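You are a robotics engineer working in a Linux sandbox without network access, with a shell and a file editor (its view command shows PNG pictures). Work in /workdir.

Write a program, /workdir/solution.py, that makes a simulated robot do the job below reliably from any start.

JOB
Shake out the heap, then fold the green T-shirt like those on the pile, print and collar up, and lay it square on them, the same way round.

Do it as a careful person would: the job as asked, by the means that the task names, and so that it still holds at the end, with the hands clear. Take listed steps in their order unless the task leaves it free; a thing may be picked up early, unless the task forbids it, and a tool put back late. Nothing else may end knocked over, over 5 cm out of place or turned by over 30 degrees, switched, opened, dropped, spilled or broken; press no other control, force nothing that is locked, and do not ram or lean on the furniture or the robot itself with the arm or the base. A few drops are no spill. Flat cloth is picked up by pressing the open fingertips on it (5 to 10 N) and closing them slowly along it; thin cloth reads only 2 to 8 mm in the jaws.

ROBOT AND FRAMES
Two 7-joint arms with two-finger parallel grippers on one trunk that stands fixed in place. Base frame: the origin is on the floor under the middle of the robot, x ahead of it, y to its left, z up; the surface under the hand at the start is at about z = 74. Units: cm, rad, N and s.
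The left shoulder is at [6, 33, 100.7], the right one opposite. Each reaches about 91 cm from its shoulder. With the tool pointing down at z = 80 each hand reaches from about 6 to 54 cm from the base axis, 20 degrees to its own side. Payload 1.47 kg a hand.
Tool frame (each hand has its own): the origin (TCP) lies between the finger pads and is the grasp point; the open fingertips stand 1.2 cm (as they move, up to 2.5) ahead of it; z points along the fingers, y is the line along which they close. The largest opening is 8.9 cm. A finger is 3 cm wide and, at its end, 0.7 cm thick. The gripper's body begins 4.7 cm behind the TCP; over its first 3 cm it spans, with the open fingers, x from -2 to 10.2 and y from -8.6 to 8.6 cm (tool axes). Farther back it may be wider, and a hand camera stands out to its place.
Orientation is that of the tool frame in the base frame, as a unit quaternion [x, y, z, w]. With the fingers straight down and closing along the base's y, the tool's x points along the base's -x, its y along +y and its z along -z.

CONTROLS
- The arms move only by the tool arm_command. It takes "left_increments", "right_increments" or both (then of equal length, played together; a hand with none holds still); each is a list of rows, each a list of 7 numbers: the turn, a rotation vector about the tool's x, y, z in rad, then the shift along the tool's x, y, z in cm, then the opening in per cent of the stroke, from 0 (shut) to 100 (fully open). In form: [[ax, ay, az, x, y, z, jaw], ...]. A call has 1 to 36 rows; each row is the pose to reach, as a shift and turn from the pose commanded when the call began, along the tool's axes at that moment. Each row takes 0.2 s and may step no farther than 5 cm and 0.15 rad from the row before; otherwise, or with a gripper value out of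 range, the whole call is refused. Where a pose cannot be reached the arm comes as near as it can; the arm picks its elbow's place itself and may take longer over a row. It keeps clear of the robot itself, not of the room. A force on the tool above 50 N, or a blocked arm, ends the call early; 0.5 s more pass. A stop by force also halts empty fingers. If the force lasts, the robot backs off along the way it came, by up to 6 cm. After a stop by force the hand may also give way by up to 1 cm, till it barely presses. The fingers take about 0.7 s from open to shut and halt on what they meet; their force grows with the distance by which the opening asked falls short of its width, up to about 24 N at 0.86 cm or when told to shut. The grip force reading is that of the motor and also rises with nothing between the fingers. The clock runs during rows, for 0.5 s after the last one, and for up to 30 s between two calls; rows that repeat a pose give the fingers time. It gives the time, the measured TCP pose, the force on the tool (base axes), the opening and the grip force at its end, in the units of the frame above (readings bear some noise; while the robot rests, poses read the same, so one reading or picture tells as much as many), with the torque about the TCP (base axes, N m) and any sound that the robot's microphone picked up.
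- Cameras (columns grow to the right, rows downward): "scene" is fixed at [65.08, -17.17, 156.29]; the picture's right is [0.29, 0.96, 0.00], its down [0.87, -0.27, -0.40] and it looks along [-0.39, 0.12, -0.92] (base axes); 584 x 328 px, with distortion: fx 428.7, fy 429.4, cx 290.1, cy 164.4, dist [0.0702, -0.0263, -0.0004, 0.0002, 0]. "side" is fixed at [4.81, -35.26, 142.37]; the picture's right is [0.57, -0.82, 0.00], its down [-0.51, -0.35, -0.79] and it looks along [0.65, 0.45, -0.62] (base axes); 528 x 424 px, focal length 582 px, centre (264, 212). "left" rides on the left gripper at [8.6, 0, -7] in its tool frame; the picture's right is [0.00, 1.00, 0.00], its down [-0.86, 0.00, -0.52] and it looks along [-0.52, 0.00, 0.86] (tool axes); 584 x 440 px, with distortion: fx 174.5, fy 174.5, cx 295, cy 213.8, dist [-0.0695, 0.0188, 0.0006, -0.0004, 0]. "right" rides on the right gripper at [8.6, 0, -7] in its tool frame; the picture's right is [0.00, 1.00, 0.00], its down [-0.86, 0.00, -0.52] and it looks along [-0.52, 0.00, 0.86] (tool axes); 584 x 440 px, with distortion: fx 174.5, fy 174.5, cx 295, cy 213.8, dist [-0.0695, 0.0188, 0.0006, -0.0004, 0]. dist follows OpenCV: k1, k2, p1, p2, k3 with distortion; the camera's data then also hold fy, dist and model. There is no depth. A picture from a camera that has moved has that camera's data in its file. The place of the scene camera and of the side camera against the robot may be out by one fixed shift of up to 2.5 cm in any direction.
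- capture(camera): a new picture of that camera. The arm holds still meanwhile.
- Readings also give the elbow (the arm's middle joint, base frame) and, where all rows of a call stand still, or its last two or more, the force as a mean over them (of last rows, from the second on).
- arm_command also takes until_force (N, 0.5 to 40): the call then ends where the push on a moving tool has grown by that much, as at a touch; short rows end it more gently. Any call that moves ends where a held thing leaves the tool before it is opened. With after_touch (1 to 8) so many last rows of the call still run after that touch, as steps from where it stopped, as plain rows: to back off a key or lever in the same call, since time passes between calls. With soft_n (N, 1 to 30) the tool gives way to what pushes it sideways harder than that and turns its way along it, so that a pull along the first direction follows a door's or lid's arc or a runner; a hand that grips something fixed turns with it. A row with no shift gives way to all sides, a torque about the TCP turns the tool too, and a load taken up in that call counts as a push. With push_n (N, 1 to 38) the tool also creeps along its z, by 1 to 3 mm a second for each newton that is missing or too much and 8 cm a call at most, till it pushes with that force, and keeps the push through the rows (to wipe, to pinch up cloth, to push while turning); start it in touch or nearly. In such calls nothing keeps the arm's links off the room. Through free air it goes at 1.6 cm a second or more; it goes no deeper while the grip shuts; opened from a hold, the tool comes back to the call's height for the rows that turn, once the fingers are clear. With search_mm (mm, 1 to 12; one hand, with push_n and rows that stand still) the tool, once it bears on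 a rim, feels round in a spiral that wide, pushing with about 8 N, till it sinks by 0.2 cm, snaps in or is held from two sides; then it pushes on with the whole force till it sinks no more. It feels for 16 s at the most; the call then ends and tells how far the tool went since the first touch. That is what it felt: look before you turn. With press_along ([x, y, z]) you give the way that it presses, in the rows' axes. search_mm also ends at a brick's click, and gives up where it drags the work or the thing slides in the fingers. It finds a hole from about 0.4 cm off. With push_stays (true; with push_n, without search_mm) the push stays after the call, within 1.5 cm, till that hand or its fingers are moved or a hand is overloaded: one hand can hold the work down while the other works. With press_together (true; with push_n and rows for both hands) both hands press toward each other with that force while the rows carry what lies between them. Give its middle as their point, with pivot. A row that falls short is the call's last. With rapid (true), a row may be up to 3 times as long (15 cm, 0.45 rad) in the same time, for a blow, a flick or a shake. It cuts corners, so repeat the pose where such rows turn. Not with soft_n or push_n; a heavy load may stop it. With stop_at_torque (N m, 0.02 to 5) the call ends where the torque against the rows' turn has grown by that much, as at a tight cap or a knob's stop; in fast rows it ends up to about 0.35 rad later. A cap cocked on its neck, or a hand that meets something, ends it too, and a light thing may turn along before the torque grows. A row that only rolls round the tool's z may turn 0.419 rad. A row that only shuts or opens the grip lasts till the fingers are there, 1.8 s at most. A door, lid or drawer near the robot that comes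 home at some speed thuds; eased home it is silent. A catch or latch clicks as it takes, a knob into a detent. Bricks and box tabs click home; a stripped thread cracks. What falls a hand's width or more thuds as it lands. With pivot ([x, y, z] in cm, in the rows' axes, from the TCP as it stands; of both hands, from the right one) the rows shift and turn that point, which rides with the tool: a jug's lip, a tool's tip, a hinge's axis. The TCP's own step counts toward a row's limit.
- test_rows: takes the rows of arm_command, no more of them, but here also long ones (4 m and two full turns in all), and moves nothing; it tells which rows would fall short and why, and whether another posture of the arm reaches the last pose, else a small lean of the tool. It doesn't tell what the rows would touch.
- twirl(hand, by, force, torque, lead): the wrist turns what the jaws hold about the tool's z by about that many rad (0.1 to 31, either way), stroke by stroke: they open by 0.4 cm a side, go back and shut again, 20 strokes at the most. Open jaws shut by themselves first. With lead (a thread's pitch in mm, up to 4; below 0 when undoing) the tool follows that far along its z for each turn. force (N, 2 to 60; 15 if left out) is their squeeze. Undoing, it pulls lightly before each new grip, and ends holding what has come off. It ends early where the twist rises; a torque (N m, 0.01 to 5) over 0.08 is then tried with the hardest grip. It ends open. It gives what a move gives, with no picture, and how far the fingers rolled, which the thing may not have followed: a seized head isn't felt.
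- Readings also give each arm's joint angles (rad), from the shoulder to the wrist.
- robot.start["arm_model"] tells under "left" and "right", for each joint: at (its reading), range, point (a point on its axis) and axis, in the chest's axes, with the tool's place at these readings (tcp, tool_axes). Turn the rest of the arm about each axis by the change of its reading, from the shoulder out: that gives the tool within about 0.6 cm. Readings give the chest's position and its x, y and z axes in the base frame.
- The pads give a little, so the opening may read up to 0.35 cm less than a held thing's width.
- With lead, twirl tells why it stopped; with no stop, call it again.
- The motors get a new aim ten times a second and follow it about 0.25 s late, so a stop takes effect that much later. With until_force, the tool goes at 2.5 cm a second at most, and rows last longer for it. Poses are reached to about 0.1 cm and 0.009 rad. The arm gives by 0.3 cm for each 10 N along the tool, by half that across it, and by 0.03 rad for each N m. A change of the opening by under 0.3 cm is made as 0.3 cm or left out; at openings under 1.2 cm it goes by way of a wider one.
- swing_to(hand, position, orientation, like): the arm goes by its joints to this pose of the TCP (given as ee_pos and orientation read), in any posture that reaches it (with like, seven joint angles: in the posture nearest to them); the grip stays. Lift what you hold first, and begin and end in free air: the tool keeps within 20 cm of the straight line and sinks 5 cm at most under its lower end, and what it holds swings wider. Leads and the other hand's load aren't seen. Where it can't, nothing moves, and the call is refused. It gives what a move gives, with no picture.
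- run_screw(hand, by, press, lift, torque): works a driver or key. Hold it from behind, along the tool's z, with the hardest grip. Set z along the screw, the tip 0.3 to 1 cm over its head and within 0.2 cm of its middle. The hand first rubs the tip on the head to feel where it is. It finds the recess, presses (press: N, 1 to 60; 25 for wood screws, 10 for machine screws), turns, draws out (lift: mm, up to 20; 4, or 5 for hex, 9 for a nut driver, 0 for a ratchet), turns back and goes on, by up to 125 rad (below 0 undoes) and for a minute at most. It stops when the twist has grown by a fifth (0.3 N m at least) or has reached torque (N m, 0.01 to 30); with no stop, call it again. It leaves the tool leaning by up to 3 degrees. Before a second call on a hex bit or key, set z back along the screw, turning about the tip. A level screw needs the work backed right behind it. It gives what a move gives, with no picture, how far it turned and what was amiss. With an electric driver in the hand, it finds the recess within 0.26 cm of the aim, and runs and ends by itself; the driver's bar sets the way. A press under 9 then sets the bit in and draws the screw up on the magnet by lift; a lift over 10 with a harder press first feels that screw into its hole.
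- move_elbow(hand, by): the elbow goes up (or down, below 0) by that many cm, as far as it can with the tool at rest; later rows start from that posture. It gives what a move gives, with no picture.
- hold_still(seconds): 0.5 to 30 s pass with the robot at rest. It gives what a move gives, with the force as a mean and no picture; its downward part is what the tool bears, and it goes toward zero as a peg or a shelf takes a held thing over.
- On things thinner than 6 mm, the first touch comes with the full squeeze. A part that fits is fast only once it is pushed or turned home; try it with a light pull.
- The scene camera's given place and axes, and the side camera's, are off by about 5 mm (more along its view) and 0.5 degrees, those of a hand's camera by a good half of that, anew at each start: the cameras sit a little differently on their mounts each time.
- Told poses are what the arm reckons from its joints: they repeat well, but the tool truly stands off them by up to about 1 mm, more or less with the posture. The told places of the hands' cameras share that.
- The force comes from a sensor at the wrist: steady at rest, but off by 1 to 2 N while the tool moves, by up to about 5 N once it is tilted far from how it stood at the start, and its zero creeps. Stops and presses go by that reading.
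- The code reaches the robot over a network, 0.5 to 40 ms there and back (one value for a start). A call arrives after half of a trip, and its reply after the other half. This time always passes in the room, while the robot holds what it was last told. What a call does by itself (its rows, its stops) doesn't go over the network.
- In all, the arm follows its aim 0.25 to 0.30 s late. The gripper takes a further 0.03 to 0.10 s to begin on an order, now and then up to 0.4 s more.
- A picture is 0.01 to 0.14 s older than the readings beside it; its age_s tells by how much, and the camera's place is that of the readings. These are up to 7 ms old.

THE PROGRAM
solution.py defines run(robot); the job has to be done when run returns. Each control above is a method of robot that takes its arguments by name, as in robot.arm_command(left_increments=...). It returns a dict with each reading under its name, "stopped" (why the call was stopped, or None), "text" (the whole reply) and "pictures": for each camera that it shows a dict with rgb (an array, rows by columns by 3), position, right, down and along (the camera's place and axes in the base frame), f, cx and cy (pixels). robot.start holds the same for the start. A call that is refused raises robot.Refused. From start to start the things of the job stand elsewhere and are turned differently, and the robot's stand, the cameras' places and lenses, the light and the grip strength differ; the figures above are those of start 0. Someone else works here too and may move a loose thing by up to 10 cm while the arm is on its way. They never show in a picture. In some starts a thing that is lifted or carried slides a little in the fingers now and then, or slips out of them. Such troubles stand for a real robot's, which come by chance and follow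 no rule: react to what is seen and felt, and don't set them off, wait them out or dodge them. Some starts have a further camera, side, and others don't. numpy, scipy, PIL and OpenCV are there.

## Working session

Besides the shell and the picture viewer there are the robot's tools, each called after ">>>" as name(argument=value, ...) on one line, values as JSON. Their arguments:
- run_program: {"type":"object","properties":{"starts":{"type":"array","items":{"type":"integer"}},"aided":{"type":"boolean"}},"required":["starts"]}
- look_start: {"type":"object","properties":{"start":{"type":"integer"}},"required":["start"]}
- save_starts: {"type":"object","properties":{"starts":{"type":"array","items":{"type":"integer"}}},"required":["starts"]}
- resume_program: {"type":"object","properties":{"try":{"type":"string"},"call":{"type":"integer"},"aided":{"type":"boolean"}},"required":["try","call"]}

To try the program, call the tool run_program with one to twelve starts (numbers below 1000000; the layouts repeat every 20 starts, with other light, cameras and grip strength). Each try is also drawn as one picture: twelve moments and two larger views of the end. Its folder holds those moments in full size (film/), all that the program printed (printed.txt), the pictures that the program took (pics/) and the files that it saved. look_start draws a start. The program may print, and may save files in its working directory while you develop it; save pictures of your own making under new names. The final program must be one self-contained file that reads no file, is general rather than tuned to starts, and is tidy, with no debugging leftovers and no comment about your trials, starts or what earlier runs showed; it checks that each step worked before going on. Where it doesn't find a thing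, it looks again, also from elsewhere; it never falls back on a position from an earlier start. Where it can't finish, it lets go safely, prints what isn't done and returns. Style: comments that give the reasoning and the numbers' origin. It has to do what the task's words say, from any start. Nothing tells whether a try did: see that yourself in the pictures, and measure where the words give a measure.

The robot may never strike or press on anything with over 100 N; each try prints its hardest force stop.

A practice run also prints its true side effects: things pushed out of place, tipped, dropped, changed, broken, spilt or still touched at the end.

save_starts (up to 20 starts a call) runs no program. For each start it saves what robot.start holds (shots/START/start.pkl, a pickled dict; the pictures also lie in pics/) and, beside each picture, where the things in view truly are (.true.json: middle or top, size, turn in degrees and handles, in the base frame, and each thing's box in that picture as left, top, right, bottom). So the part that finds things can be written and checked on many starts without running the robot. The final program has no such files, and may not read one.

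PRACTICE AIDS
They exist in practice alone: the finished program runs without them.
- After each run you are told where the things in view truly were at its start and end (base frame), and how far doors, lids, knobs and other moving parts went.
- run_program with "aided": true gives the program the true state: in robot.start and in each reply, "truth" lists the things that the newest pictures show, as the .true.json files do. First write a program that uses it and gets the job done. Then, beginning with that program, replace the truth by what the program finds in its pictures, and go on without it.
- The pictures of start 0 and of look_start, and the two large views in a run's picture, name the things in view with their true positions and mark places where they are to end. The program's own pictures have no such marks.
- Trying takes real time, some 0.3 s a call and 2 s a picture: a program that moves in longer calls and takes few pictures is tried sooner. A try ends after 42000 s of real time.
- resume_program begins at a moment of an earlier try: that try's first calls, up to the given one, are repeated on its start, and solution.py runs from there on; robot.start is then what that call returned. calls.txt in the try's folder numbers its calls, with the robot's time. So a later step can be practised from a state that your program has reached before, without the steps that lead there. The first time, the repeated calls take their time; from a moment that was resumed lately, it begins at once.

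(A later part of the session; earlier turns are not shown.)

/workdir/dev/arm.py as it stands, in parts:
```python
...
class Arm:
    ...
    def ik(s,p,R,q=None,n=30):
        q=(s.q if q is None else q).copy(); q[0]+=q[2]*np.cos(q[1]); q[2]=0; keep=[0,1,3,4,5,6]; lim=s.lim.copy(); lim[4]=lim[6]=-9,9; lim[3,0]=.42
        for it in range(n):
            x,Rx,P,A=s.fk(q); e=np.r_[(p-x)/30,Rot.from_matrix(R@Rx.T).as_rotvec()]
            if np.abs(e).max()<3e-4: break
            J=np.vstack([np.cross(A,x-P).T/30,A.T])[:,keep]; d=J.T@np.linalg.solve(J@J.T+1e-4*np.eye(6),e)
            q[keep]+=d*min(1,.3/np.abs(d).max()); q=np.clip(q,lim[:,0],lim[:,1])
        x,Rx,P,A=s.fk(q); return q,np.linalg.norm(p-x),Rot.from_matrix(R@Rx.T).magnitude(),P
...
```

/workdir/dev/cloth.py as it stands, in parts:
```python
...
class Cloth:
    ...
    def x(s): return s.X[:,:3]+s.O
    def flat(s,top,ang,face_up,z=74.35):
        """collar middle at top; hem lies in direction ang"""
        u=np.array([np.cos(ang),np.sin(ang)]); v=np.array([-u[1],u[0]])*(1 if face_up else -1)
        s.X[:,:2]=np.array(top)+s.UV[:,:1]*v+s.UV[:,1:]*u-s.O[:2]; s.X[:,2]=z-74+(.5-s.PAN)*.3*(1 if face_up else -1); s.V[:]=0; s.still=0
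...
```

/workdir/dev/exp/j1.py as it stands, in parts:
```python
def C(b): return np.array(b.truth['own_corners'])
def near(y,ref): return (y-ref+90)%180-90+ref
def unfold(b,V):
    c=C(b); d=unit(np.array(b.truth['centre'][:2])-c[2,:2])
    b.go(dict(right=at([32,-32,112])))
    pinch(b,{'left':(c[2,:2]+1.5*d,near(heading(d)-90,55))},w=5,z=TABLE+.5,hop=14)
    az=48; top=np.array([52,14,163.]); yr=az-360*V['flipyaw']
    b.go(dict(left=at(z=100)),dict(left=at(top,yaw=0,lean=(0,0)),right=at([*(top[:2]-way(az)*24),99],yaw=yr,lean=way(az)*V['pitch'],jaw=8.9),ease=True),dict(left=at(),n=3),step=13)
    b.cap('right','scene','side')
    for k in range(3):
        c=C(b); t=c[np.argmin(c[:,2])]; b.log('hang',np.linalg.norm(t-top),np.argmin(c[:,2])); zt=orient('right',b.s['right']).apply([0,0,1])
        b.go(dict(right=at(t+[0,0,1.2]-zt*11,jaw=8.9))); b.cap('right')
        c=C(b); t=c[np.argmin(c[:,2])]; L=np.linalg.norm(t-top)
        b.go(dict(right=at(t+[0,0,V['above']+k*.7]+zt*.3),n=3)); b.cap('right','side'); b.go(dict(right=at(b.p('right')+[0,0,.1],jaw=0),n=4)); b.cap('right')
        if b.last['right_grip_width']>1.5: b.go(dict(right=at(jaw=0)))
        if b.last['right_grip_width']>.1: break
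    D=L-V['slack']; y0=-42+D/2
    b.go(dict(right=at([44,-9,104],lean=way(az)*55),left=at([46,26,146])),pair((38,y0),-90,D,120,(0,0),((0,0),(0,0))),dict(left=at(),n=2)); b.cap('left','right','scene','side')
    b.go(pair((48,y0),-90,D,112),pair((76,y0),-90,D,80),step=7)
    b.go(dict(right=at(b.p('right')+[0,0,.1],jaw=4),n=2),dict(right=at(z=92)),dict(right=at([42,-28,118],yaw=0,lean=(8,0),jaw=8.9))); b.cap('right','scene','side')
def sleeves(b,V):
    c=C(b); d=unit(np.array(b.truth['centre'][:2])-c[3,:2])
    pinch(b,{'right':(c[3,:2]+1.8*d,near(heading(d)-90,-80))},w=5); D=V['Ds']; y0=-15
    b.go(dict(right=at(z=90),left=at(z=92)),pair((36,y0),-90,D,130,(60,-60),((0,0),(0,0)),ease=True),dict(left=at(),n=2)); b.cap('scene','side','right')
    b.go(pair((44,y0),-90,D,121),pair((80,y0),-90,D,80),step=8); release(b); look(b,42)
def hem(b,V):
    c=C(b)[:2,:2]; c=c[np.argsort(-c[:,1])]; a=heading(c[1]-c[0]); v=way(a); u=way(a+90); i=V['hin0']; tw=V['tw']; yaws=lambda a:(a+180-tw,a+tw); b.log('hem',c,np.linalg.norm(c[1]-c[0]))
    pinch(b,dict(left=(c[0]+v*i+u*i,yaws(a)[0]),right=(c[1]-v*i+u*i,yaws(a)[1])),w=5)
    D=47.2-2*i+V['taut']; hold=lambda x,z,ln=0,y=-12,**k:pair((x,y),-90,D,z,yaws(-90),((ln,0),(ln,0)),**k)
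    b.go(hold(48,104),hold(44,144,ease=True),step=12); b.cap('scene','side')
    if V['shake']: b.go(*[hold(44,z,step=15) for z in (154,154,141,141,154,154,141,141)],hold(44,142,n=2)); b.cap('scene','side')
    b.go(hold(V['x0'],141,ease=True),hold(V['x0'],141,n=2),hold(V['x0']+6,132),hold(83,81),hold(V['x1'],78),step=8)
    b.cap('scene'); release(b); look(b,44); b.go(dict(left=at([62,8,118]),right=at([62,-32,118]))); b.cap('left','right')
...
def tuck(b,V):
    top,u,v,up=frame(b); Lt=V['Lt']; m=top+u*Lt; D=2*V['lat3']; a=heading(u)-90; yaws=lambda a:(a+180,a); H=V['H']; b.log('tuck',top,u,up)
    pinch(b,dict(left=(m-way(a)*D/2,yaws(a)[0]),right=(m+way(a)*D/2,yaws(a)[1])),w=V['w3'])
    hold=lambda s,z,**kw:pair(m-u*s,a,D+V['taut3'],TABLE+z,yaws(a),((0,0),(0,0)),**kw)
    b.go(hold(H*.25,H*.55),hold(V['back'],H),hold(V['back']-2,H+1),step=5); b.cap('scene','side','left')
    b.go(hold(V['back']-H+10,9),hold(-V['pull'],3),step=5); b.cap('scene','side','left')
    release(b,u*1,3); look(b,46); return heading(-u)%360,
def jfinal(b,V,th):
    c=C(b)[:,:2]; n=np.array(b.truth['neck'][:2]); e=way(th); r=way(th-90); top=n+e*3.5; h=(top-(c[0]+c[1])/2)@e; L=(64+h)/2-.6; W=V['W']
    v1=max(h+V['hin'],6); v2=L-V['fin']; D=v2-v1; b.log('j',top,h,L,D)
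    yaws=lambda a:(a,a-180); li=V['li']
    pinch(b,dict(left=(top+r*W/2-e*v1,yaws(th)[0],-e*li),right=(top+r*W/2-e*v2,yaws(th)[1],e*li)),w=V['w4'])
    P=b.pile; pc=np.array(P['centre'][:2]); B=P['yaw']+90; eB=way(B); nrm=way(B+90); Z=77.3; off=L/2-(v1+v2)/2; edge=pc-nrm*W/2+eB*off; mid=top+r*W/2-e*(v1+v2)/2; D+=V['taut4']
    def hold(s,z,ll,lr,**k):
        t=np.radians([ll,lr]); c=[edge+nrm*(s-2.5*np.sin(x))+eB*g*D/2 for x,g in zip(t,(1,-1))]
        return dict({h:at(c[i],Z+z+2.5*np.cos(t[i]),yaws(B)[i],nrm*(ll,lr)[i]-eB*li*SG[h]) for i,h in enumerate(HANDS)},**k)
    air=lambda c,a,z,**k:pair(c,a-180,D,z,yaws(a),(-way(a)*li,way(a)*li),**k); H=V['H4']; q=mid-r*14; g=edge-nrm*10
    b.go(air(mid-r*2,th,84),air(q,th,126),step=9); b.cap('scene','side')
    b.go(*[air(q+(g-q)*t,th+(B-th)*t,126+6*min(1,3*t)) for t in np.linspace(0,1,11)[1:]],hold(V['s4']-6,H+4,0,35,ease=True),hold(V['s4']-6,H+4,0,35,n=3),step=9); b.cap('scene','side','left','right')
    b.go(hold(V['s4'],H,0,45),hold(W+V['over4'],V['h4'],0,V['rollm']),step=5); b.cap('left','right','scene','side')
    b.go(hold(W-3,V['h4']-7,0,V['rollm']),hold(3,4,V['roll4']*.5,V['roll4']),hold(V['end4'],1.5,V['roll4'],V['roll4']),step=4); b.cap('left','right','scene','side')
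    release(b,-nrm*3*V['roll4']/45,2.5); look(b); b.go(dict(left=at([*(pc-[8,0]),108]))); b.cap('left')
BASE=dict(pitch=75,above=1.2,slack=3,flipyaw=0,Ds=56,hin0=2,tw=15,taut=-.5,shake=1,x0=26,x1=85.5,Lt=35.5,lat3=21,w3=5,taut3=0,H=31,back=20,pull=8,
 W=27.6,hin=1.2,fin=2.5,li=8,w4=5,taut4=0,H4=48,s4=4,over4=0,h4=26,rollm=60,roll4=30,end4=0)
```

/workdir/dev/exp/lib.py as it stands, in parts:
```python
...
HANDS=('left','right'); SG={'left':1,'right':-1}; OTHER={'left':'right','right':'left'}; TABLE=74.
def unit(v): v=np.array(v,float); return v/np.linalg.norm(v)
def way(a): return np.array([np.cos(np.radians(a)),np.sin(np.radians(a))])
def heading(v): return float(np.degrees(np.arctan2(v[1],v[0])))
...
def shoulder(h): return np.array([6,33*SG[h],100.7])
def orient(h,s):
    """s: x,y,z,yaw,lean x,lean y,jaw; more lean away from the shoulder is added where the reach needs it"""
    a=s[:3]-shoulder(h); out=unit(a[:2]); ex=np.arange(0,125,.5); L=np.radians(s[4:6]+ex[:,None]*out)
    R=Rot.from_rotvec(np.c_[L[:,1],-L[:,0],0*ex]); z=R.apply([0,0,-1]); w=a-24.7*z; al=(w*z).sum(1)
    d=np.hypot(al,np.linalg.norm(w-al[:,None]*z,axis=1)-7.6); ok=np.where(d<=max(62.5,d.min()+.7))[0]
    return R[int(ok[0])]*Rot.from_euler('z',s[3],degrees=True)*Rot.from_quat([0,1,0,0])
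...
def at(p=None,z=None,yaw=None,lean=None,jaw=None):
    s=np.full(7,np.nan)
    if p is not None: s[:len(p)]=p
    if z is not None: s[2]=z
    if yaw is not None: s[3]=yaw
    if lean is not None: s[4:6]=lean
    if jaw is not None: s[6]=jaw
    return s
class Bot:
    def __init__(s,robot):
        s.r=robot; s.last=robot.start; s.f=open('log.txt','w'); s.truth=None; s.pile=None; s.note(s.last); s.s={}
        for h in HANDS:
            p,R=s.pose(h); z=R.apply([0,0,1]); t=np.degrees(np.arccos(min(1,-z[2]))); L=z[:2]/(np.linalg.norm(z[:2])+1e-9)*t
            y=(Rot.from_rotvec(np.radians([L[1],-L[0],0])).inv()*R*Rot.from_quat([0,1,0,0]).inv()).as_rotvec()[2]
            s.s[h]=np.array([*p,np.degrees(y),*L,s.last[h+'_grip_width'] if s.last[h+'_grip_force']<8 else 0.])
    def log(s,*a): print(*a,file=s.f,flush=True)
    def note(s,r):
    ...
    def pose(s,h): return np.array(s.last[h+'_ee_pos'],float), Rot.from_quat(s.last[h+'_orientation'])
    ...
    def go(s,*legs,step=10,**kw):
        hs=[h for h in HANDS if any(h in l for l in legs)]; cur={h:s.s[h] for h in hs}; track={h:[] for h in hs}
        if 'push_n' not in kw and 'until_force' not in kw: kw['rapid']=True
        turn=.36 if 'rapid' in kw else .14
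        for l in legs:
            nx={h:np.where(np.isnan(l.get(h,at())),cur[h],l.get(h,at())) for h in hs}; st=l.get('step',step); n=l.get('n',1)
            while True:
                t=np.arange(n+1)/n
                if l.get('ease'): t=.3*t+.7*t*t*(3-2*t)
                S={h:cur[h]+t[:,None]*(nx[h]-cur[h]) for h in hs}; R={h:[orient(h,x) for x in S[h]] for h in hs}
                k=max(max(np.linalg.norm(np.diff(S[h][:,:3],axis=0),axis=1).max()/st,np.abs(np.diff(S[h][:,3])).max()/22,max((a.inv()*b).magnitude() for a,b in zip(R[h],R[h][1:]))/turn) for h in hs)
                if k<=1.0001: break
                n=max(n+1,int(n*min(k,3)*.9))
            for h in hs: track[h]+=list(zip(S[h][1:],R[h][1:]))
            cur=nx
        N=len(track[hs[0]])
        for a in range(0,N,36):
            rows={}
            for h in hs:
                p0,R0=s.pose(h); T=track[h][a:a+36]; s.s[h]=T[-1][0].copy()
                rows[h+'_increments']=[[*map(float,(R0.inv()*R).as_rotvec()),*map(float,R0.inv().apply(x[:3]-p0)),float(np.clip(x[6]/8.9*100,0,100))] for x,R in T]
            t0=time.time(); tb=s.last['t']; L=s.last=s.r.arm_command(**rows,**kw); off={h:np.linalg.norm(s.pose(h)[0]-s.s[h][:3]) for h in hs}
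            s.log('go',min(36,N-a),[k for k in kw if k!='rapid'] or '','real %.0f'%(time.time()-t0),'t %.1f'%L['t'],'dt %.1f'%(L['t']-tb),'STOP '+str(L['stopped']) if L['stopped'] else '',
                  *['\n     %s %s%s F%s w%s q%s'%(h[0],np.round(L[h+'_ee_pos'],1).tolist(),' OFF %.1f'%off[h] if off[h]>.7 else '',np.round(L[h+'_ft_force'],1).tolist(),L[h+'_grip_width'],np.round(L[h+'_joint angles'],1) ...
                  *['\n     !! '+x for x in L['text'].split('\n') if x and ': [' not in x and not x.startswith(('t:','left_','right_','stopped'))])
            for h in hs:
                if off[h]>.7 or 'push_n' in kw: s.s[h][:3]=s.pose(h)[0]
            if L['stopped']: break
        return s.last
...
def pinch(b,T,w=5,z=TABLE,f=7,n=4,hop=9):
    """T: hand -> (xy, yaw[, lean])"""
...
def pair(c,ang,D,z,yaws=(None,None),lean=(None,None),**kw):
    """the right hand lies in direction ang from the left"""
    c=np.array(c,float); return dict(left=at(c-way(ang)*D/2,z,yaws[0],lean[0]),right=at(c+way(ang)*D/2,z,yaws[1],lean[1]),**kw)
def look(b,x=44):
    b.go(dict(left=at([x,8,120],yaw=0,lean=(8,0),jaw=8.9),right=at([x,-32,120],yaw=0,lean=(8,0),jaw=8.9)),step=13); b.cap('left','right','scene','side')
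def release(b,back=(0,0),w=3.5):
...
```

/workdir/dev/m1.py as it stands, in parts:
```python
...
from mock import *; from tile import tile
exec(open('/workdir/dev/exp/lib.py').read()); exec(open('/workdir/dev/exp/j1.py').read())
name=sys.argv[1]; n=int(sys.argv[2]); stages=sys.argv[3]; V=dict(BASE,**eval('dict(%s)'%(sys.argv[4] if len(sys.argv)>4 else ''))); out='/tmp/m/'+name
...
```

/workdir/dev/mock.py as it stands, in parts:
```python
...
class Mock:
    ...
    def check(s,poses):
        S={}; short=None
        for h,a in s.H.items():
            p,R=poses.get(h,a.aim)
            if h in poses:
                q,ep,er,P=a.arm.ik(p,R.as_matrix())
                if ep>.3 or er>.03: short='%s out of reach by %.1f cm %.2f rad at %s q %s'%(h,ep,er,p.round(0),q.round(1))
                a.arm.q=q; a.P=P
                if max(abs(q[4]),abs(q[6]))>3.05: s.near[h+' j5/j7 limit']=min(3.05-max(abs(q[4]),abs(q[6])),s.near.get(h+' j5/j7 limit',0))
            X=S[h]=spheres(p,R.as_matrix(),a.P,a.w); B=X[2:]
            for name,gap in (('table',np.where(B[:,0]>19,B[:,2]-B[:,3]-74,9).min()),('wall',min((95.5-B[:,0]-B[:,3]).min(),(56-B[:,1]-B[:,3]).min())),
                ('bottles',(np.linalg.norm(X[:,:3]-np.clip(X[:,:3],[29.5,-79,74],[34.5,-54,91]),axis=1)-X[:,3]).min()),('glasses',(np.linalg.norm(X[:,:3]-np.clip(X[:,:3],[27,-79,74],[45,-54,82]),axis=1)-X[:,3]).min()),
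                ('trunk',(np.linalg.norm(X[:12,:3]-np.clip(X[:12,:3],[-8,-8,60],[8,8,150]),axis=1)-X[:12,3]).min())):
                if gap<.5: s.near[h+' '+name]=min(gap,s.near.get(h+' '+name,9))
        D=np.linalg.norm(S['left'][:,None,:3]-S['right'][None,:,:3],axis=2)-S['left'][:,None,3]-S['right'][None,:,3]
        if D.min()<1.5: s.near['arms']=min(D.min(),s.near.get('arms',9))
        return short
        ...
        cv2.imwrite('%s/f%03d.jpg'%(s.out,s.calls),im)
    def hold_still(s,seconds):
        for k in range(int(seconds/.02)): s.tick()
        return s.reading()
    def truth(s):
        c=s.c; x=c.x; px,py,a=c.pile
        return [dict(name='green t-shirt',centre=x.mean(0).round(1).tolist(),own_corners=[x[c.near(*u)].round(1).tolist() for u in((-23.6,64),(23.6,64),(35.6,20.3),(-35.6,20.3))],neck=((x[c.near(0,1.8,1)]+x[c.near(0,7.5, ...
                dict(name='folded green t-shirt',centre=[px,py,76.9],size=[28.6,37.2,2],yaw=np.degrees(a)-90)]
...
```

```bash
cd /workdir; for s in 0 2 3 6 7 16; do echo "== $s $(head -1 runs/006_start$s/log.txt)"; grep -n -E "OFF|!!" runs/006_start$s/log.txt | cut -c1-190; done; grep -v '^cap' runs/006_start0/log.txt | sed 's/F\[[^]]*\]//; s/ w[0-9.]*//' | tr -d '\n' | sed 's/go /\ngo /g; s/  */ /g; s/, /,/g' | cut -c1-190
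```

```text
== 0 0 {'li': 8}
104:     r [63.1, -1.7, 90.3] OFF 5.1 F[0.0, 0.4, -0.4] w4.97 q[3.1, -1.3, -1.6, 1.0, -1.2, 1.7, -2.2] 
105:     !! right hand out of reach, approached as far as the arm can: row 9 (row 9: joint 1 at its end (1 is at the shoulder); short by 5.2 cm and 0.07 rad)
109:     l [41.2, -0.2, 87.0] OFF 40.9 F[-0.3, 0.0, 0.1] w4.97 q[0.4, 0.1, 0.4, 2.2, -0.2, 0.7, 1.0] 
110:     r [63.3, -1.6, 89.9] OFF 37.7 F[0.0, 0.2, -0.7] w4.97 q[3.1, -1.3, -1.6, 1.0, -1.2, 1.7, -2.2] 
111:     !! right hand out of reach, approached as far as the arm can: row 1 (row 1: joint 1 at its end (1 is at the shoulder); short by 3.7 cm and 0.035 rad)
== 2 1 {'li': 0}
14:     r [38.0, -1.9, 99.0] OFF 9.8 F[0.3, 0.1, 1.1] w8.88 q[-0.4, -0.0, 1.1, 3.0, -0.2, -1.1, -3.1] 
15:     !! right hand out of reach, approached as far as the arm can: row 1 (row 1: the arm would meet the robot's body; short by 3.5 cm and 0.0 rad)
18:     r [38.0, -1.9, 99.0] OFF 20.9 F[0.5, 0.1, 1.1] w8.88 q[-0.4, -0.0, 1.1, 3.0, -0.2, -1.1, -3.1] 
19:     !! right hand out of reach, approached as far as the arm can: row 1 (row 1: joint 7 at its end (1 is at the shoulder); short by 7.0 cm and 0.0 rad)
26:     r [39.0, -37.5, 117.7] OFF 5.1 F[0.2, -0.4, 0.5] w0.0 q[-0.9, 0.0, 0.7, 1.4, -3.1, -1.6, -0.3] 
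27:     !! right hand out of reach, approached as far as the arm can: row 7 (row 7: joint 5, 6 at its end (1 is at the shoulder); short by 5.1 cm and 0.175 rad)
30:     l [43.0, 23.0, 116.0] OFF 43.9 F[0.0, 0.5, -0.3] w5.05 q[0.6, -0.3, -0.3, 1.8, -0.1, 1.7, -2.8] 
31:     r [40.5, -38.3, 116.5] OFF 46.3 F[0.2, 0.0, 0.4] w0.0 q[-0.3, 0.1, 0.1, 1.3, -3.1, -1.6, -0.3] 
32:     !! right hand out of reach, approached as far as the arm can: row 1 (row 1: joint 5, 6 at its end (1 is at the shoulder); short by 3.8 cm and 0.122 rad)
34:     r [40.5, -38.3, 116.5] OFF 10.5 F[-0.2, -0.1, 0.2] w2.01 q[-0.2, 0.1, 0.0, 1.3, -3.1, -1.6, -0.3] 
35:     !! right hand out of reach, approached as far as the arm can: row 1 (row 1: joint 5, 6 at its end (1 is at the shoulder); short by 0.1 cm and 0.105 rad)
42:     l [38.0, 15.8, 119.3] OFF 11.2 F[0.0, 0.2, -0.1] w5.05 q[0.5, -0.3, -0.0, 1.7, -0.0, 1.7, -1.9] 
43:     r [39.4, -37.1, 115.4] OFF 16.1 F[0.1, -0.6, 0.1] w4.95 q[0.6, 0.1, -0.8, 1.4, -3.1, -1.7, 0.8] 
44:     !! right hand out of reach, approached as far as the arm can: row 7 (row 7: joint 5, 6 at its end (1 is at the shoulder); short by 3.7 cm and 0.017 rad)
47:     l [41.0, 14.4, 120.3] OFF 51.3 F[-0.7, 0.0, 0.2] w5.05 q[0.5, -0.2, -0.0, 1.5, 0.0, 1.8, -1.6] 
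48:     r [39.5, -37.3, 115.6] OFF 49.9 F[-0.3, -0.5, 0.1] w4.95 q[0.6, 0.1, -0.8, 1.4, -3.1, -1.7, 0.8] 
49:     !! right hand out of reach, approached as far as the arm can: row 1 (row 1: joint 5, 6 at its end (1 is at the shoulder); short by 4.3 cm and 0.07 rad)
51:     l [41.0, 14.4, 121.6] OFF 10.6 F[0.0, 0.0, -0.3] w3.53 q[0.5, -0.2, -0.0, 1.5, 0.0, 1.8, -1.6] 
52:     r [39.3, -37.2, 115.7] OFF 11.9 F[-0.1, 0.0, 0.2] w3.43 q[0.6, 0.1, -0.8, 1.4, -3.1, -1.7, 0.8] 
53:     !! right hand out of reach, approached as far as the arm can: row 3 (row 3: joint 5, 6 at its end (1 is at the shoulder); short by 1.5 cm and 0.017 rad)
55:     l [41.7, 10.1, 120.6] OFF 2.2 F[-0.2, 0.0, -0.1] w7.13 q[0.6, -0.2, 0.0, 1.5, -0.1, 1.7, -2.2] 
56:     r [40.3, -34.9, 117.5] OFF 4.2 F[0.1, -0.6, 0.5] w7.1 q[0.6, 0.1, -0.7, 1.3, -3.1, -1.7, 0.5] 
57:     !! right hand out of reach, approached as far as the arm can: row 2 (row 2: joint 5, 6 at its end (1 is at the shoulder); short by 1.7 cm and 0.227 rad)
67:     l [46.9, 9.4, 115.3] OFF 28.9 F[-0.1, -0.1, -0.1] w4.95 q[0.5, 0.0, 0.1, 1.5, 0.0, 1.6, -1.3] 
68:     r [47.4, -33.3, 111.8] OFF 32.4 F[0.0, -0.6, 0.2] w4.95 q[0.2, 0.4, -0.3, 1.1, -3.0, -1.7, 1.2] 
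69:     !! right hand out of reach, approached as far as the arm can: row 4 (row 4: joint 5, 6 at its end (1 is at the shoulder); short by 3.5 cm and 0.0 rad)
72:     l [46.3, 9.4, 123.1] OFF 19.0 F[-0.6, -0.1, 0.2] w4.95 q[0.5, 0.1, 0.1, 1.1, -0.0, 1.9, -1.3] 
73:     r [47.3, -33.3, 111.9] OFF 30.3 F[0.1, -0.6, 0.2] w4.95 q[0.2, 0.4, -0.3, 1.1, -3.0, -1.7, 1.2] 
74:     !! right hand out of reach, approached as far as the arm can: row 1 (row 1: joint 5, 6 at its end (1 is at the shoulder); short by 8.3 cm and 0.0 rad)
77:     l [44.3, 9.4, 124.8] OFF 55.9 F[0.2, 0.1, -0.3] w4.95 q[0.5, 0.1, 0.1, 1.1, -0.0, 2.0, -1.3] 
78:     r [47.2, -33.3, 112.0] OFF 45.7 F[0.5, -0.7, -0.2] w4.95 q[0.2, 0.4, -0.3, 1.1, -3.0, -1.7, 1.2] 
79:     !! right hand out of reach, approached as far as the arm can: row 1 (row 1: joint 5, 6 at its end (1 is at the shoulder); short by 3.5 cm and 0.0 rad)
82:     l [44.3, 9.4, 126.4] OFF 10.4 F[0.0, 0.2, -0.6] w3.43 q[0.5, 0.2, 0.1, 0.9, -0.0, 2.0, -1.3] 
83:     r [47.1, -33.3, 112.3] OFF 11.7 F[0.3, -0.5, 0.5] w3.43 q[0.2, 0.4, -0.3, 1.1, -3.0, -1.7, 1.2] 
84:     !! right hand out of reach, approached as far as the arm can: row 3 (row 3: joint 5, 6 at its end (1 is at the shoulder); short by 1.3 cm and 0.0 rad)
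86:     l [44.2, 9.1, 124.8] OFF 4.9 F[-0.5, -0.1, -0.2] w4.85 q[0.5, 0.1, 0.1, 1.1, -0.0, 1.9, -1.6] 
87:     r [46.4, -33.1, 113.5] OFF 7.0 F[0.1, -0.3, 0.4] w4.85 q[0.2, 0.3, -0.3, 1.1, -3.1, -1.7, 1.0] 
88:     !! right hand out of reach, approached as far as the arm can: row 1 (row 1: joint 5, 6 at its end (1 is at the shoulder); short by 0.7 cm and 0.122 rad)
== 3 2 {'li': 15}
82:     l [60.1, 9.0, 88.0] OFF 1.0 F[-0.2, -0.4, -0.3] w4.96 q[0.5, 0.5, -0.1, 1.6, 0.0, 1.0, -1.2] 
103:     l [42.0, 2.4, 90.9] OFF 4.0 F[0.1, -0.3, -0.1] w5.4 q[0.3, -0.0, 0.5, 2.3, -0.2, 0.7, 0.6] 
104:     r [62.2, -2.9, 91.4] OFF 6.8 F[-0.4, 0.8, -0.5] w5.4 q[3.1, -1.3, -1.6, 0.9, -1.2, 1.8, -2.2] 
105:     !! right hand out of reach, approached as far as the arm can: row 8 (row 8: joint 1 at its end (1 is at the shoulder); short by 1.2 cm and 0.0 rad)
109:     l [41.1, -0.2, 86.9] OFF 40.9 F[0.3, 0.0, 0.0] w5.0 q[0.3, 0.1, 0.5, 2.3, -0.4, 0.6, 1.1] 
110:     r [63.0, -2.4, 90.3] OFF 37.1 F[-0.6, 0.7, -0.1] w5.0 q[3.1, -1.3, -1.6, 0.9, -1.2, 1.8, -2.2] 
111:     !! right hand out of reach, approached as far as the arm can: row 1 (row 1: joint 1 at its end (1 is at the shoulder); short by 4.5 cm and 0.07 rad)
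130:     r [43.6, -31.1, 119.5] OFF 1.1 F[-1.1, 0.1, 0.4] w8.87 q[3.1, 0.4, -3.0, 1.8, 0.0, 1.6, -3.1] 
131:     !! right hand out of reach, approached as far as the arm can: row 10 (row 10: joint 1, 3, 7 at its end (1 is at the shoulder); short by 1.1 cm and 0.07 rad)
== 6 3 {'li': 8, 'pitch': 60}
== 7 4 {'li': 8, 'rollm': 45}
47:     l [42.4, 8.1, 119.3] OFF 0.8 F[-0.2, -0.2, 0.3] w8.88 q[0.6, -0.1, 0.0, 1.6, -0.1, 1.6, -2.5] 
104:     r [63.0, -1.7, 90.3] OFF 5.1 F[-0.1, -0.1, 0.3] w4.99 q[3.1, -1.3, -1.6, 1.0, -1.2, 1.8, -2.2] 
105:     !! right hand out of reach, approached as far as the arm can: row 9 (row 9: joint 1 at its end (1 is at the shoulder); short by 5.1 cm and 0.07 rad)
109:     l [41.1, -0.2, 87.0] OFF 40.8 F[-0.3, -0.4, 0.0] w4.99 q[0.4, 0.1, 0.4, 2.2, -0.2, 0.7, 1.0] 
110:     r [63.3, -1.6, 90.0] OFF 37.6 F[-0.1, -0.3, 0.4] w4.99 q[3.1, -1.3, -1.6, 1.0, -1.2, 1.7, -2.2] 
111:     !! right hand out of reach, approached as far as the arm can: row 1 (row 1: joint 1 at its end (1 is at the shoulder); short by 3.7 cm and 0.035 rad)
114:     l [58.9, 7.0, 131.9] OFF 8.0 F[-1.3, -0.5, -0.3] w4.99 q[0.1, 0.2, 0.5, 1.0, -0.1, 1.4, -2.7] 
115:     r [35.5, 4.2, 132.0] OFF 9.9 F[0.1, -0.9, 0.2] w4.99 q[3.1, -0.3, -1.6, 0.9, -0.6, 1.9, 1.0] 
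116:     !! right hand out of reach, approached as far as the arm can: row 14 (row 14: joint 1 at its end (1 is at the shoulder); short by 3.4 cm and 0.192 rad)
== 16 5 {'li': 8, 'flipyaw': 0, 'pitch': 85}
104:     r [62.8, -1.7, 90.4] OFF 5.3 F[0.0, 0.0, 0.1] w5.05 q[3.1, -1.3, -1.6, 1.0, -1.2, 1.8, -2.2] 
105:     !! right hand out of reach, approached as far as the arm can: row 9 (row 9: joint 1 at its end (1 is at the shoulder); short by 5.1 cm and 0.07 rad)
109:     l [41.1, -0.2, 87.0] OFF 40.8 F[0.3, 0.5, 0.3] w5.05 q[0.4, 0.1, 0.4, 2.2, -0.2, 0.7, 0.9] 
110:     r [63.2, -1.5, 89.8] OFF 37.8 F[0.2, -0.5, 0.5] w5.05 q[3.1, -1.3, -1.6, 1.0, -1.2, 1.7, -2.2] 
111:     !! right hand out of reach, approached as far as the arm can: row 1 (row 1: joint 1 at its end (1 is at the shoulder); short by 3.7 cm and 0.035 rad)
118:     l [62.0, 36.8, 108.9] OFF 4.7 F[0.0, 0.3, 0.4] w5.05 q[-0.3, 0.5, 0.3, 1.0, -0.1, 1.8, -2.9] 
119:     r [39.1, 29.4, 108.1] OFF 5.1 F[0.2, -0.2, 0.6] w5.05 q[3.1, -1.0, -1.6, 1.7, -0.9, 0.4, 1.2] 
120:     !! right hand out of reach, approached as far as the arm can: row 8 (row 8: joint 1 at its end (1 is at the shoulder); short by 0.6 cm and 0.0 rad)
123:     l [61.9, 37.1, 102.1] OFF 29.9 F[0.0, 0.3, 0.1] w5.05 q[-0.3, 0.4, 0.3, 1.3, -0.1, 1.6, -2.9] 
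124:     r [39.1, 29.7, 102.1] OFF 27.7 F[0.5, -0.4, 0.9] w5.05 q[3.1, -1.3, -1.6, 1.7, -1.3, 0.5, 1.4] 
125:     !! right hand out of reach, approached as far as the arm can: row 2 (row 2: joint 1 at its end (1 is at the shoulder); short by 1.0 cm and 0.0 rad)
0 {'li': 8}
go 2 real 3 t 1.0 dt 1.0 r [32.0,-32.1,112.0] q[1.3,-1.0,-0.6,2.2,-0.5,1.9,-2.4]
go 10 real 8 t 3.5 dt 2.5 l [61.0,3.9,87.0] q[0.8,0.6,-0.4,1.5,0.2,1.1,-0.4]
go 16 real 11 t 7.3 dt 3.8 l [51.8,14.2,162.9] q[0.6,-0.1,-0.2,1.0,-0.0,0.8,-2.7] r [35.9,-3.8,99.0] q[1.7,-1.4,-1.4,2.9,-2.6,0.7,-1.7]hang 68.00735254367721 0
go 2 real 3 t 8.2 dt 0.9 r [45.0,5.1,99.0] q[2.2,-1.3,-1.5,2.5,-2.7,0.7,-1.7]
go 3 real 4 t 9.3 dt 1.1 r [52.2,13.1,96.0] q[2.6,-1.4,-1.6,2.1,-2.8,0.7,-1.7]
go 4 real 6 t 11.2 dt 1.9 r [52.2,13.2,96.3] q[2.6,-1.4,-1.6,2.1,-2.8,0.7,-1.7]
go 9 real 8 t 13.7 dt 2.5 l [38.0,23.0,120.1] q[0.7,-0.4,-0.3,1.7,-0.1,1.8,-2.7] r [38.0,-42.0,119.9] q[1.3,-0.9,-0.8,1.7,-0.6,2.1,-2.7]
go 8 real 9 t 16.6 dt 2.9 l [76.0,22.8,87.0] q[0.2,0.9,-0.2,1.0,0.2,1.2,-3.1] r [76.2,-42.2,87.3] q[2.6,-1.2,-1.9,0.9,-1.1,1.5,-2.9]
go 8 real 9 t 19.7 dt 3.1 r [41.9,-28.1,117.9] q[1.5,-0.8,-0.7,1.8,-0.6,1.8,-2.4]
go 7 real 7 t 21.6 dt 1.9 r [45.4,-27.0,87.0] q[1.6,-0.6,-1.4,2.4,-0.7,1.0,-1.6]
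go 11 real 9 t 25.1 dt 3.5 l [35.9,12.9,129.6] q[0.7,-0.1,-0.1,1.1,-0.0,2.1,-1.5] r [36.0,-43.0,129.9] q[1.3,-0.5,-0.8,1.2,-0.5,2.3,-1.9]
go 9 real 10 t 28.4 dt 3.3 l [80.1,12.9,87.4] q[0.3,1.0,-0.1,0.9,0.1,0.9,-1.9] r [80.0,-43.2,87.0] q[2.6,-1.2,-2.0,0.9,-1.1,1.3,-1.9]
go 5 real 5 t 30.1 dt 1.7 l [79.9,13.0,98.5] q[0.3,0.8,-0.1,1.0,0.1,1.0,-1.9] r [80.0,-42.9,98.8] q[2.5,-1.0,-2.0,0.9,-1.0,1.3,-1.9]
go 5 real 6 t 31.8 dt 1.7 l [41.8,8.2,120.3] q[0.6,-0.2,0.0,1.6,-0.1,1.6,-2.5] r [41.8,-32.0,120.1] q[1.5,-0.8,-0.7,1.8,-0.6,1.9,-2.5]hem [[ 41 9] [ 41 -38]] 47.0
go 7 real 9 t 34.5 dt 2.7 l [43.0,7.1,86.7] q[0.5,0.1,0.1,2.3,-0.0,0.8,-1.2] r [42.9,-35.7,86.8] q[1.3,-0.7,-1.3,2.5,-0.8,1.0,-1.3]
go 8 real 10 t 37.6 dt 3.1 l [44.1,9.4,144.0] q[0.5,-0.1,0.1,0.9,0.0,1.6,-1.3] r [44.1,-33.6,143.9] q[1.4,-0.3,-0.7,0.9,-0.6,1.9,-1.6]
go 14 real 12 t 41.7 dt 4.1 l [44.0,9.3,142.0] q[0.5,-0.1,0.1,1.0,0.0,1.6,-1.3] r [43.9,-33.2,142.1] q[1.4,-0.3,-0.8,0.9,-0.5,1.9,-1.6]
go 17 real 14 t 46.4 dt 4.7 l [85.6,9.4,86.8] q[0.3,1.1,0.0,0.9,0.0,0.5,-1.6] r [85.4,-33.4,86.9] q[2.7,-1.2,-2.2,0.9,-1.0,1.0,-1.5]
go 5 real 5 t 48.1 dt 1.7 l [85.4,9.3,98.6] q[0.3,0.9,0.0,0.9,-0.0,0.6,-1.5] r [85.6,-33.4,98.7] q[2.7,-1.1,-2.1,0.9,-1.0,1.0,-1.5]
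go 6 real 7 t 50.6 dt 2.5 l [43.9,8.1,119.9] q[0.3,-0.1,0.3,1.5,-0.1,1.6,-2.5] r [44.0,-32.1,120.0] q[1.4,-0.7,-0.8,1.7,-0.6,1.8,-2.6]
go 2 real 3 t 51.6 dt 1.0 l [61.9,8.0,118.2] q[0.4,0.4,0.1,1.0,-0.1,1.6,-2.7] r [61.9,-32.0,118.1] q[2.3,-0.6,-1.7,1.1,-0.7,1.8,-2.8]tuck [ 24.5 -12. ] [1. 0.] True
go 8 real 8 t 54.6 dt 3.0 l [60.0,8.9,87.0] q[0.5,0.5,-0.0,1.6,0.0,1.0,-1.2] r [60.1,-33.3,86.9] q[2.2,-0.6,-2.1,1.9,-0.6,1.0,-1.2]
go 7 real 5 t 56.6 dt 2.0 l [42.0,9.0,105.9] q[0.6,-0.2,0.0,1.9,0.0,1.4,-1.0] r [42.1,-33.0,106.1] q[1.1,-0.6,-0.8,2.1,-0.4,1.5,-1.1]
go 8 real 9 t 59.6 dt 3.0 l [68.0,9.0,87.2] q[0.4,0.8,-0.0,1.2,0.0,1.2,-1.2] r [68.0,-33.0,87.0] q[2.5,-0.8,-2.2,1.5,-0.7,1.2,-1.2]
go 5 real 8 t 62.5 dt 2.9 l [69.1,8.9,98.6] q[0.4,0.7,-0.0,1.0,0.0,1.4,-1.2] r [69.0,-32.9,98.9] q[2.6,-0.8,-2.2,1.2,-0.6,1.5,-1.3]
go 5 real 7 t 65.0 dt 2.5 l [45.9,8.1,120.1] q[0.4,-0.0,0.2,1.4,-0.1,1.6,-2.6] r [46.0,-32.0,120.1] q[1.4,-0.6,-0.8,1.7,-0.5,1.8,-2.7]j [ 32.5 -12. ] 7.5 35.15 23.95
go 12 real 9 t 68.5 dt 3.5 l [41.5,1.7,87.2] q[0.4,0.1,0.4,2.3,-0.2,0.7,0.9] r [63.1,-1.7,90.3] OFF 5.1 q[3.1,-1.3,-1.6,1.0,-1.2,1.7,-2.2] !! right hand out of reach,approached as far as the
go 6 real 3 t 69.4 dt 0.9 l [41.2,-0.2,87.0] OFF 40.9 q[0.4,0.1,0.4,2.2,-0.2,0.7,1.0] r [63.3,-1.6,89.9] OFF 37.7 q[3.1,-1.3,-1.6,1.0,-1.2,1.7,-2.2] !! right hand out of reach,approached as 
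go 19 real 11 t 73.8 dt 4.4 l [62.6,12.0,131.8] q[-0.0,0.2,0.5,1.0,-0.1,1.4,-2.6] r [39.0,6.7,131.3] q[2.4,-0.5,-1.2,1.3,-0.3,1.4,1.0]
go 9 real 11 t 77.8 dt 4.0 l [58.6,40.8,106.0] q[-0.5,0.3,0.4,1.3,-0.1,1.6,-3.1] r [35.0,35.5,104.7] q[1.7,0.5,-0.7,1.6,1.6,0.6,-0.1]
go 10 real 8 t 81.2 dt 3.4 l [62.6,12.9,87.0] q[0.3,1.0,0.4,0.9,-0.6,1.7,-2.4] r [38.9,9.3,86.9] q[1.8,0.3,-0.9,2.3,1.2,0.5,-0.2]
go 5 real 7 t 84.0 dt 2.8 l [62.6,10.2,98.8] q[0.3,0.8,0.4,0.9,-0.6,1.7,-2.4] r [39.0,7.0,99.0] q[1.7,-0.2,-0.9,2.3,0.3,0.6,0.4]
go 9 real 7 t 87.1 dt 3.1 l [44.0,7.9,120.0] q[0.1,-0.1,0.5,1.5,-0.0,1.6,-2.6] r [44.0,-32.0,120.0] q[1.7,-0.9,-0.8,1.7,-0.8,2.0,-2.4]
go 3 real 5 t 89.1 dt 2.0 l [43.7,26.0,108.0] q[-0.0,-0.4,0.2,2.2,0.1,1.3,-3.0]
```

```bash
cd /workdir/dev; python3 - <<'EOF'
s=open('exp/lib.py').read()
old=s[s.index("        for h in HANDS:\n            p,R=s.pose(h); z=R.apply"):s.index("    def log(s")]
s=s.replace(old,'''        for h in HANDS: s.s[h]=np.array([0,0,0,0,0,0,s.last[h+'_grip_width'] if s.last[h+'_grip_force']<8 else 0.]); s.sync(h)
    def sync(s,h):
        p,R=s.pose(h); z=R.apply([0,0,1]); t=np.degrees(np.arccos(min(1,-z[2]))); L=z[:2]/(np.linalg.norm(z[:2])+1e-9)*t
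        y=np.degrees((Rot.from_rotvec(np.radians([L[1],-L[0],0])).inv()*R*Rot.from_quat([0,1,0,0]).inv()).as_rotvec()[2]); y0=s.s[h][3]
        s.s[h][:6]=[*p,(y-y0+180)%360-180+y0,*L]
    def plain(s,h,t):
        q=s.last[h+'_joint angles']
        if abs(q[2])<.6 and abs(q[4])<1.2: return
        t=np.where(np.isnan(t),s.s[h],t); az=heading(t[:2]-shoulder(h)[:2]); like=[-SG[h]*np.radians(az),-.2,0,1.7,0,1.6,np.radians(SG[h]*(t[3]-az)-180)]; tb=s.last['t']
        try: s.last=s.r.swing_to(hand=h,position=t[:3].tolist(),orientation=orient(h,t).as_quat().tolist(),like=[float(x) for x in like])
        except s.r.Refused as e: s.log('     !! swing refused',e); return
        s.s[h][3]=t[3]; s.sync(h); s.log('swing',h,q,'->',s.last[h+'_joint angles'],'dt %.1f'%(s.last['t']-tb))
''')
s=s.replace('''            for h in hs:
                if off[h]>.7 or 'push_n' in kw: s.s[h][:3]=s.pose(h)[0]
            if L['stopped']: break''','''            short=L['stopped'] or 'out of reach' in L['text']
            for h in hs:
                if short:
                    if h+'_increments' in rows: k=int(np.argmin([np.linalg.norm(x[:3]-s.pose(h)[0])+20*(R.inv()*s.pose(h)[1]).magnitude() for x,R in track[h][a:a+36]])); s.s[h][3]=track[h][a+k][0][3]
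                    s.sync(h)
                elif off[h]>.7 or 'push_n' in kw: s.s[h][:3]=s.pose(h)[0]
            if short: s.shorts+=1; break''')
s=s.replace("s.pile=None;","s.pile=None; s.shorts=0;")
s=s.replace('''    b.go(dict(left=at([x,8,120],yaw=0,lean=(8,0),jaw=8.9),right=at([x,-32,120],yaw=0,lean=(8,0),jaw=8.9)),step=13); b.cap('left','right','scene','side')''',
'''    T=dict(left=at([x,8,120],yaw=10,lean=(8,0),jaw=8.9),right=at([x,-32,120],yaw=-35,lean=(8,0),jaw=8.9)); b.go(T,step=13)
    for h in HANDS: b.plain(h,T[h])
    b.cap('left','right','scene','side')''')
open('exp/lib.py','w').write(s)
s=open('exp/j1.py').read()
a=s.index("def unfold"); c=s.index("def sleeves")
s=s[:a]+'''def unfold(b,V):
    b.plain('right',at([40,-32,118],yaw=-35,lean=(8,0))); look(b,38)
    c=C(b); d=unit(np.array(b.truth['centre'][:2])-c[2,:2])
    pinch(b,{'left':(c[2,:2]+1.5*d,near(heading(d)-90,95))},w=5,z=TABLE+.5,hop=14)
    az=V['az']; top=np.array([52,6,163.]); ln=way(az)*V['pitch']; side=way(az-90)
    b.go(dict(left=at(z=100),right=at(yaw=-110)),dict(left=at(top,yaw=90,lean=(0,0)),right=at([*(top[:2]-way(az)*27+side*7),100],yaw=az-360,lean=ln,jaw=8.9),ease=True),dict(left=at(),n=3),step=13)
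    b.cap('right','scene','side'); b.held('left')
    b.go(dict(right=at(b.p('right')-[*side*14,0]),n=2)); b.cap('right','scene','side')
    for k in range(3):
        c=C(b); t=c[np.argmin(c[:,2])]; b.log('hang',np.linalg.norm(t-top),np.argmin(c[:,2])); zt=orient('right',b.s['right']).apply([0,0,1])
        b.go(dict(right=at(t+[0,0,1.2]-zt*11,jaw=8.9))); b.cap('right','scene','side')
        c=C(b); t=c[np.argmin(c[:,2])]; L=np.linalg.norm(t-top)
        b.go(dict(right=at(t+[0,0,V['above']+k*.7]+zt*.3),n=3)); b.cap('right','side'); b.go(dict(right=at(b.p('right')+[0,0,.1],jaw=0),n=4)); b.cap('right')
        if b.last['right_grip_width']>1.5: b.go(dict(right=at(jaw=0)))
        if b.last['right_grip_width']>.1: break
    D=L-V['slack']; y0=-41+D/2
    b.go(dict(right=at([46,-14,104],lean=way(az)*55),left=at([46,22,146])),pair((40,y0),-90,D,122,(90,-270),((0,0),(0,0))),dict(left=at(),n=2)); b.cap('left','right','scene','side'); b.held(*HANDS)
    b.go(pair((48,y0),-90,D,113),pair((76,y0),-90,D,80),step=7)
    b.go(dict(right=at(b.p('right')+[0,0,.1],jaw=4),n=2),dict(right=at(z=94)),dict(right=at([38,-28,118],yaw=-40,lean=(8,0),jaw=8.9))); b.plain('right',at()); b.cap('right','scene','side')
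'''+s[c:]
s=s.replace("(60,-60),((0,0),(0,0)),ease=True),dict(left=at(),n=2)); b.cap('scene','side','right')","(90,-90),((0,0),(0,0)),ease=True),dict(left=at(),n=2)); b.cap('scene','side','right'); b.held(*HANDS)")
s=s.replace("near(heading(d)-90,-80)","near(heading(d)-90,-110)")
s=s.replace("step=12); b.cap('scene','side')\n","step=12); b.cap('scene','side'); b.held(*HANDS)\n")
s=s.replace("yaws=lambda a:(a,a-180)","yaws=lambda a:(a+V['ly'],a-180+V['ry'])").replace("BASE=dict(pitch=75,","BASE=dict(az=100,ly=0,ry=0,pitch=75,").replace("tw=15","tw=0")
open('exp/j1.py','w').write(s)
s=open('exp/lib.py').read()
s=s.replace("    def log(s,*a)","""    def held(s,*hs):
        for h in hs:
            if not .1<s.last[h+'_grip_width']<2.5: s.log('LOST',h); raise Lost(h)
    def log(s,*a)""").replace("class Bot:","class Lost(Exception): pass\nclass Bot:")
open('exp/lib.py','w').write(s)
s=open('mock.py').read()
s=s.replace("    def hold_still(s","""    def swing_to(s,hand,position,orientation,like=None):
        a=s.H[hand]; a.aim=a.f=(np.array(position,float),Rot.from_quat(orientation)); a.p,a.R=a.aim; a.arm.q=np.array(like,float); a.arm.q,ep,er,a.P=a.arm.ik(a.p,a.R.as_matrix(),n=100); s.calls+=1; return s.hold_still(2)
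    def hold_still(s""")
s=s.replace("if max(abs(q[4]),abs(q[6]))>3.05: s.near[h+' j5/j7 limit']=min(3.05-max(abs(q[4]),abs(q[6])),s.near.get(h+' j5/j7 limit',0))",
"""if max(abs(q[4]),abs(q[6]))>2.8: s.near[h+' j5/j7 limit']=min(3.05-max(abs(q[4]),abs(q[6])),s.near.get(h+' j5/j7 limit',9))
                if q[5]<.3: s.near[h+' j6']=min(q[5],s.near.get(h+' j6',9))""")
open('mock.py','w').write(s)
EOF
cat > /tmp/kin.py <<'EOF'
class Dry(Bot):
    def cap(s,*c): pass
    def held(s,*h): pass
    def go(s,*legs,**kw):
        if 'push_n' in kw: return
        for l in legs:
            for h in HANDS:
                if h in l and l[h][2]<86 and l[h][0]<72 and l[h][1]<15: l[h][2]=86
                if h in l and l[h][2]<82: l[h][2]=82
        r=Bot.go(s,*legs,**kw); s.last['right_grip_width']=.5; s.last['left_grip_width']=.5; return r
def run(robot):
    b=Dry(robot); V=dict(BASE); k=LANE[int(round(robot.start['left_ee_pos'][0]*100))]; V.update(VAR[k]); b.log(k,VAR[k]); T=lambda c,n=(0,0,0),m=(55,-10,75):dict(own_corners=c,neck=n,centre=m)
    b.truth=T([[[52,5,95],[45,10,92],[58,0,99]][k%3],[55,15,120],[[62,5,105],[45,-15,105]][k%2],[55,15,110]],m=(53,-5,0)); unfold(b,V)
    b.truth=T([[0,0,0]]*3+[[44,-28,74]],m=(65,-10,0)); sleeves(b,V)
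    b.truth=T([[41,-38,74],[41,9,74],[0,0,0],[0,0,0]]); hem(b,V)
    b.truth=T([[88,-35.6,74],[88,11.6,74],[0,0,0],[0,0,0]],n=(28,-12,74)); r=tuck(b,V)
    b.truth=T([[40,-35.6,74],[40,11.6,74],[0,0,0],[0,0,0]],n=(36,-12,74)); jfinal(b,V,*r)
VAR=[dict(li=0),dict(li=0,ly=15),dict(li=8),dict(li=4,pitch=65),dict(li=8,rollm=45),dict(li=0,ly=15,ry=-10,pitch=85)]
LANE={3772:0,3796:1,3780:2,3692:3,3748:4,3741:5}
EOF
cd /workdir; cat dev/exp/lib.py dev/exp/j1.py /tmp/kin.py > solution.py; cat > /tmp/kin_m.py <<'EOF'
import sys,os; sys.path.insert(0,'/workdir/dev'); sys.path.insert(0,'/workdir')
from mock import *; import solution
os.makedirs('/tmp/m/k',exist_ok=True); os.chdir('/tmp/m/k')
for n in map(int,sys.argv[1:]):
    print('start',n); m=Mock(n,'/tmp/m/k',init=lambda m:m.c.flat((85,-15),np.pi,1),pics=False); m.kine=True; solution.run(m)
EOF
python3 /tmp/kin_m.py 2 7 16
```

```text
start 2
   !! t60.6 near arms -0.8
   !! t62.4 near arms -0.2
   !! t62.4 near right j5/j7 limit 0.2
   !! t65.8 near arms 1.1
   !! t68.2 near arms 1.4
   !! t68.2 near left j5/j7 limit -0.1
   !! t68.2 near right j6 0.3
   !! t71.0 near left j5/j7 limit -0.1
   !! t71.0 near right j6 0.2
   !! t72.7 near right j6 0.2
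   !! t74.9 near arms -1.9
   !! t76.1 near left j5/j7 limit 0.2
start 7
   !! t62.4 near arms 0.1
   !! t64.2 near arms 0.8
   !! t64.2 near right j5/j7 limit 0.2
   !! t67.8 near left j5/j7 limit 0.2
   !! t70.2 near left j5/j7 limit -0.3
   !! t72.8 near left j5/j7 limit -0.3
   !! t72.8 near right j6 0.1
   !! t74.5 near right j6 0.1
   !! t76.7 near arms 1.4
   !! t77.9 near left j5/j7 limit 0.1
start 16
   !! t62.2 near arms -1.4
   !! t64.0 near arms -0.2
   !! t72.8 near arms 1.3
   !! t74.5 near arms 0.6
   !! t76.7 near arms 0.2
```

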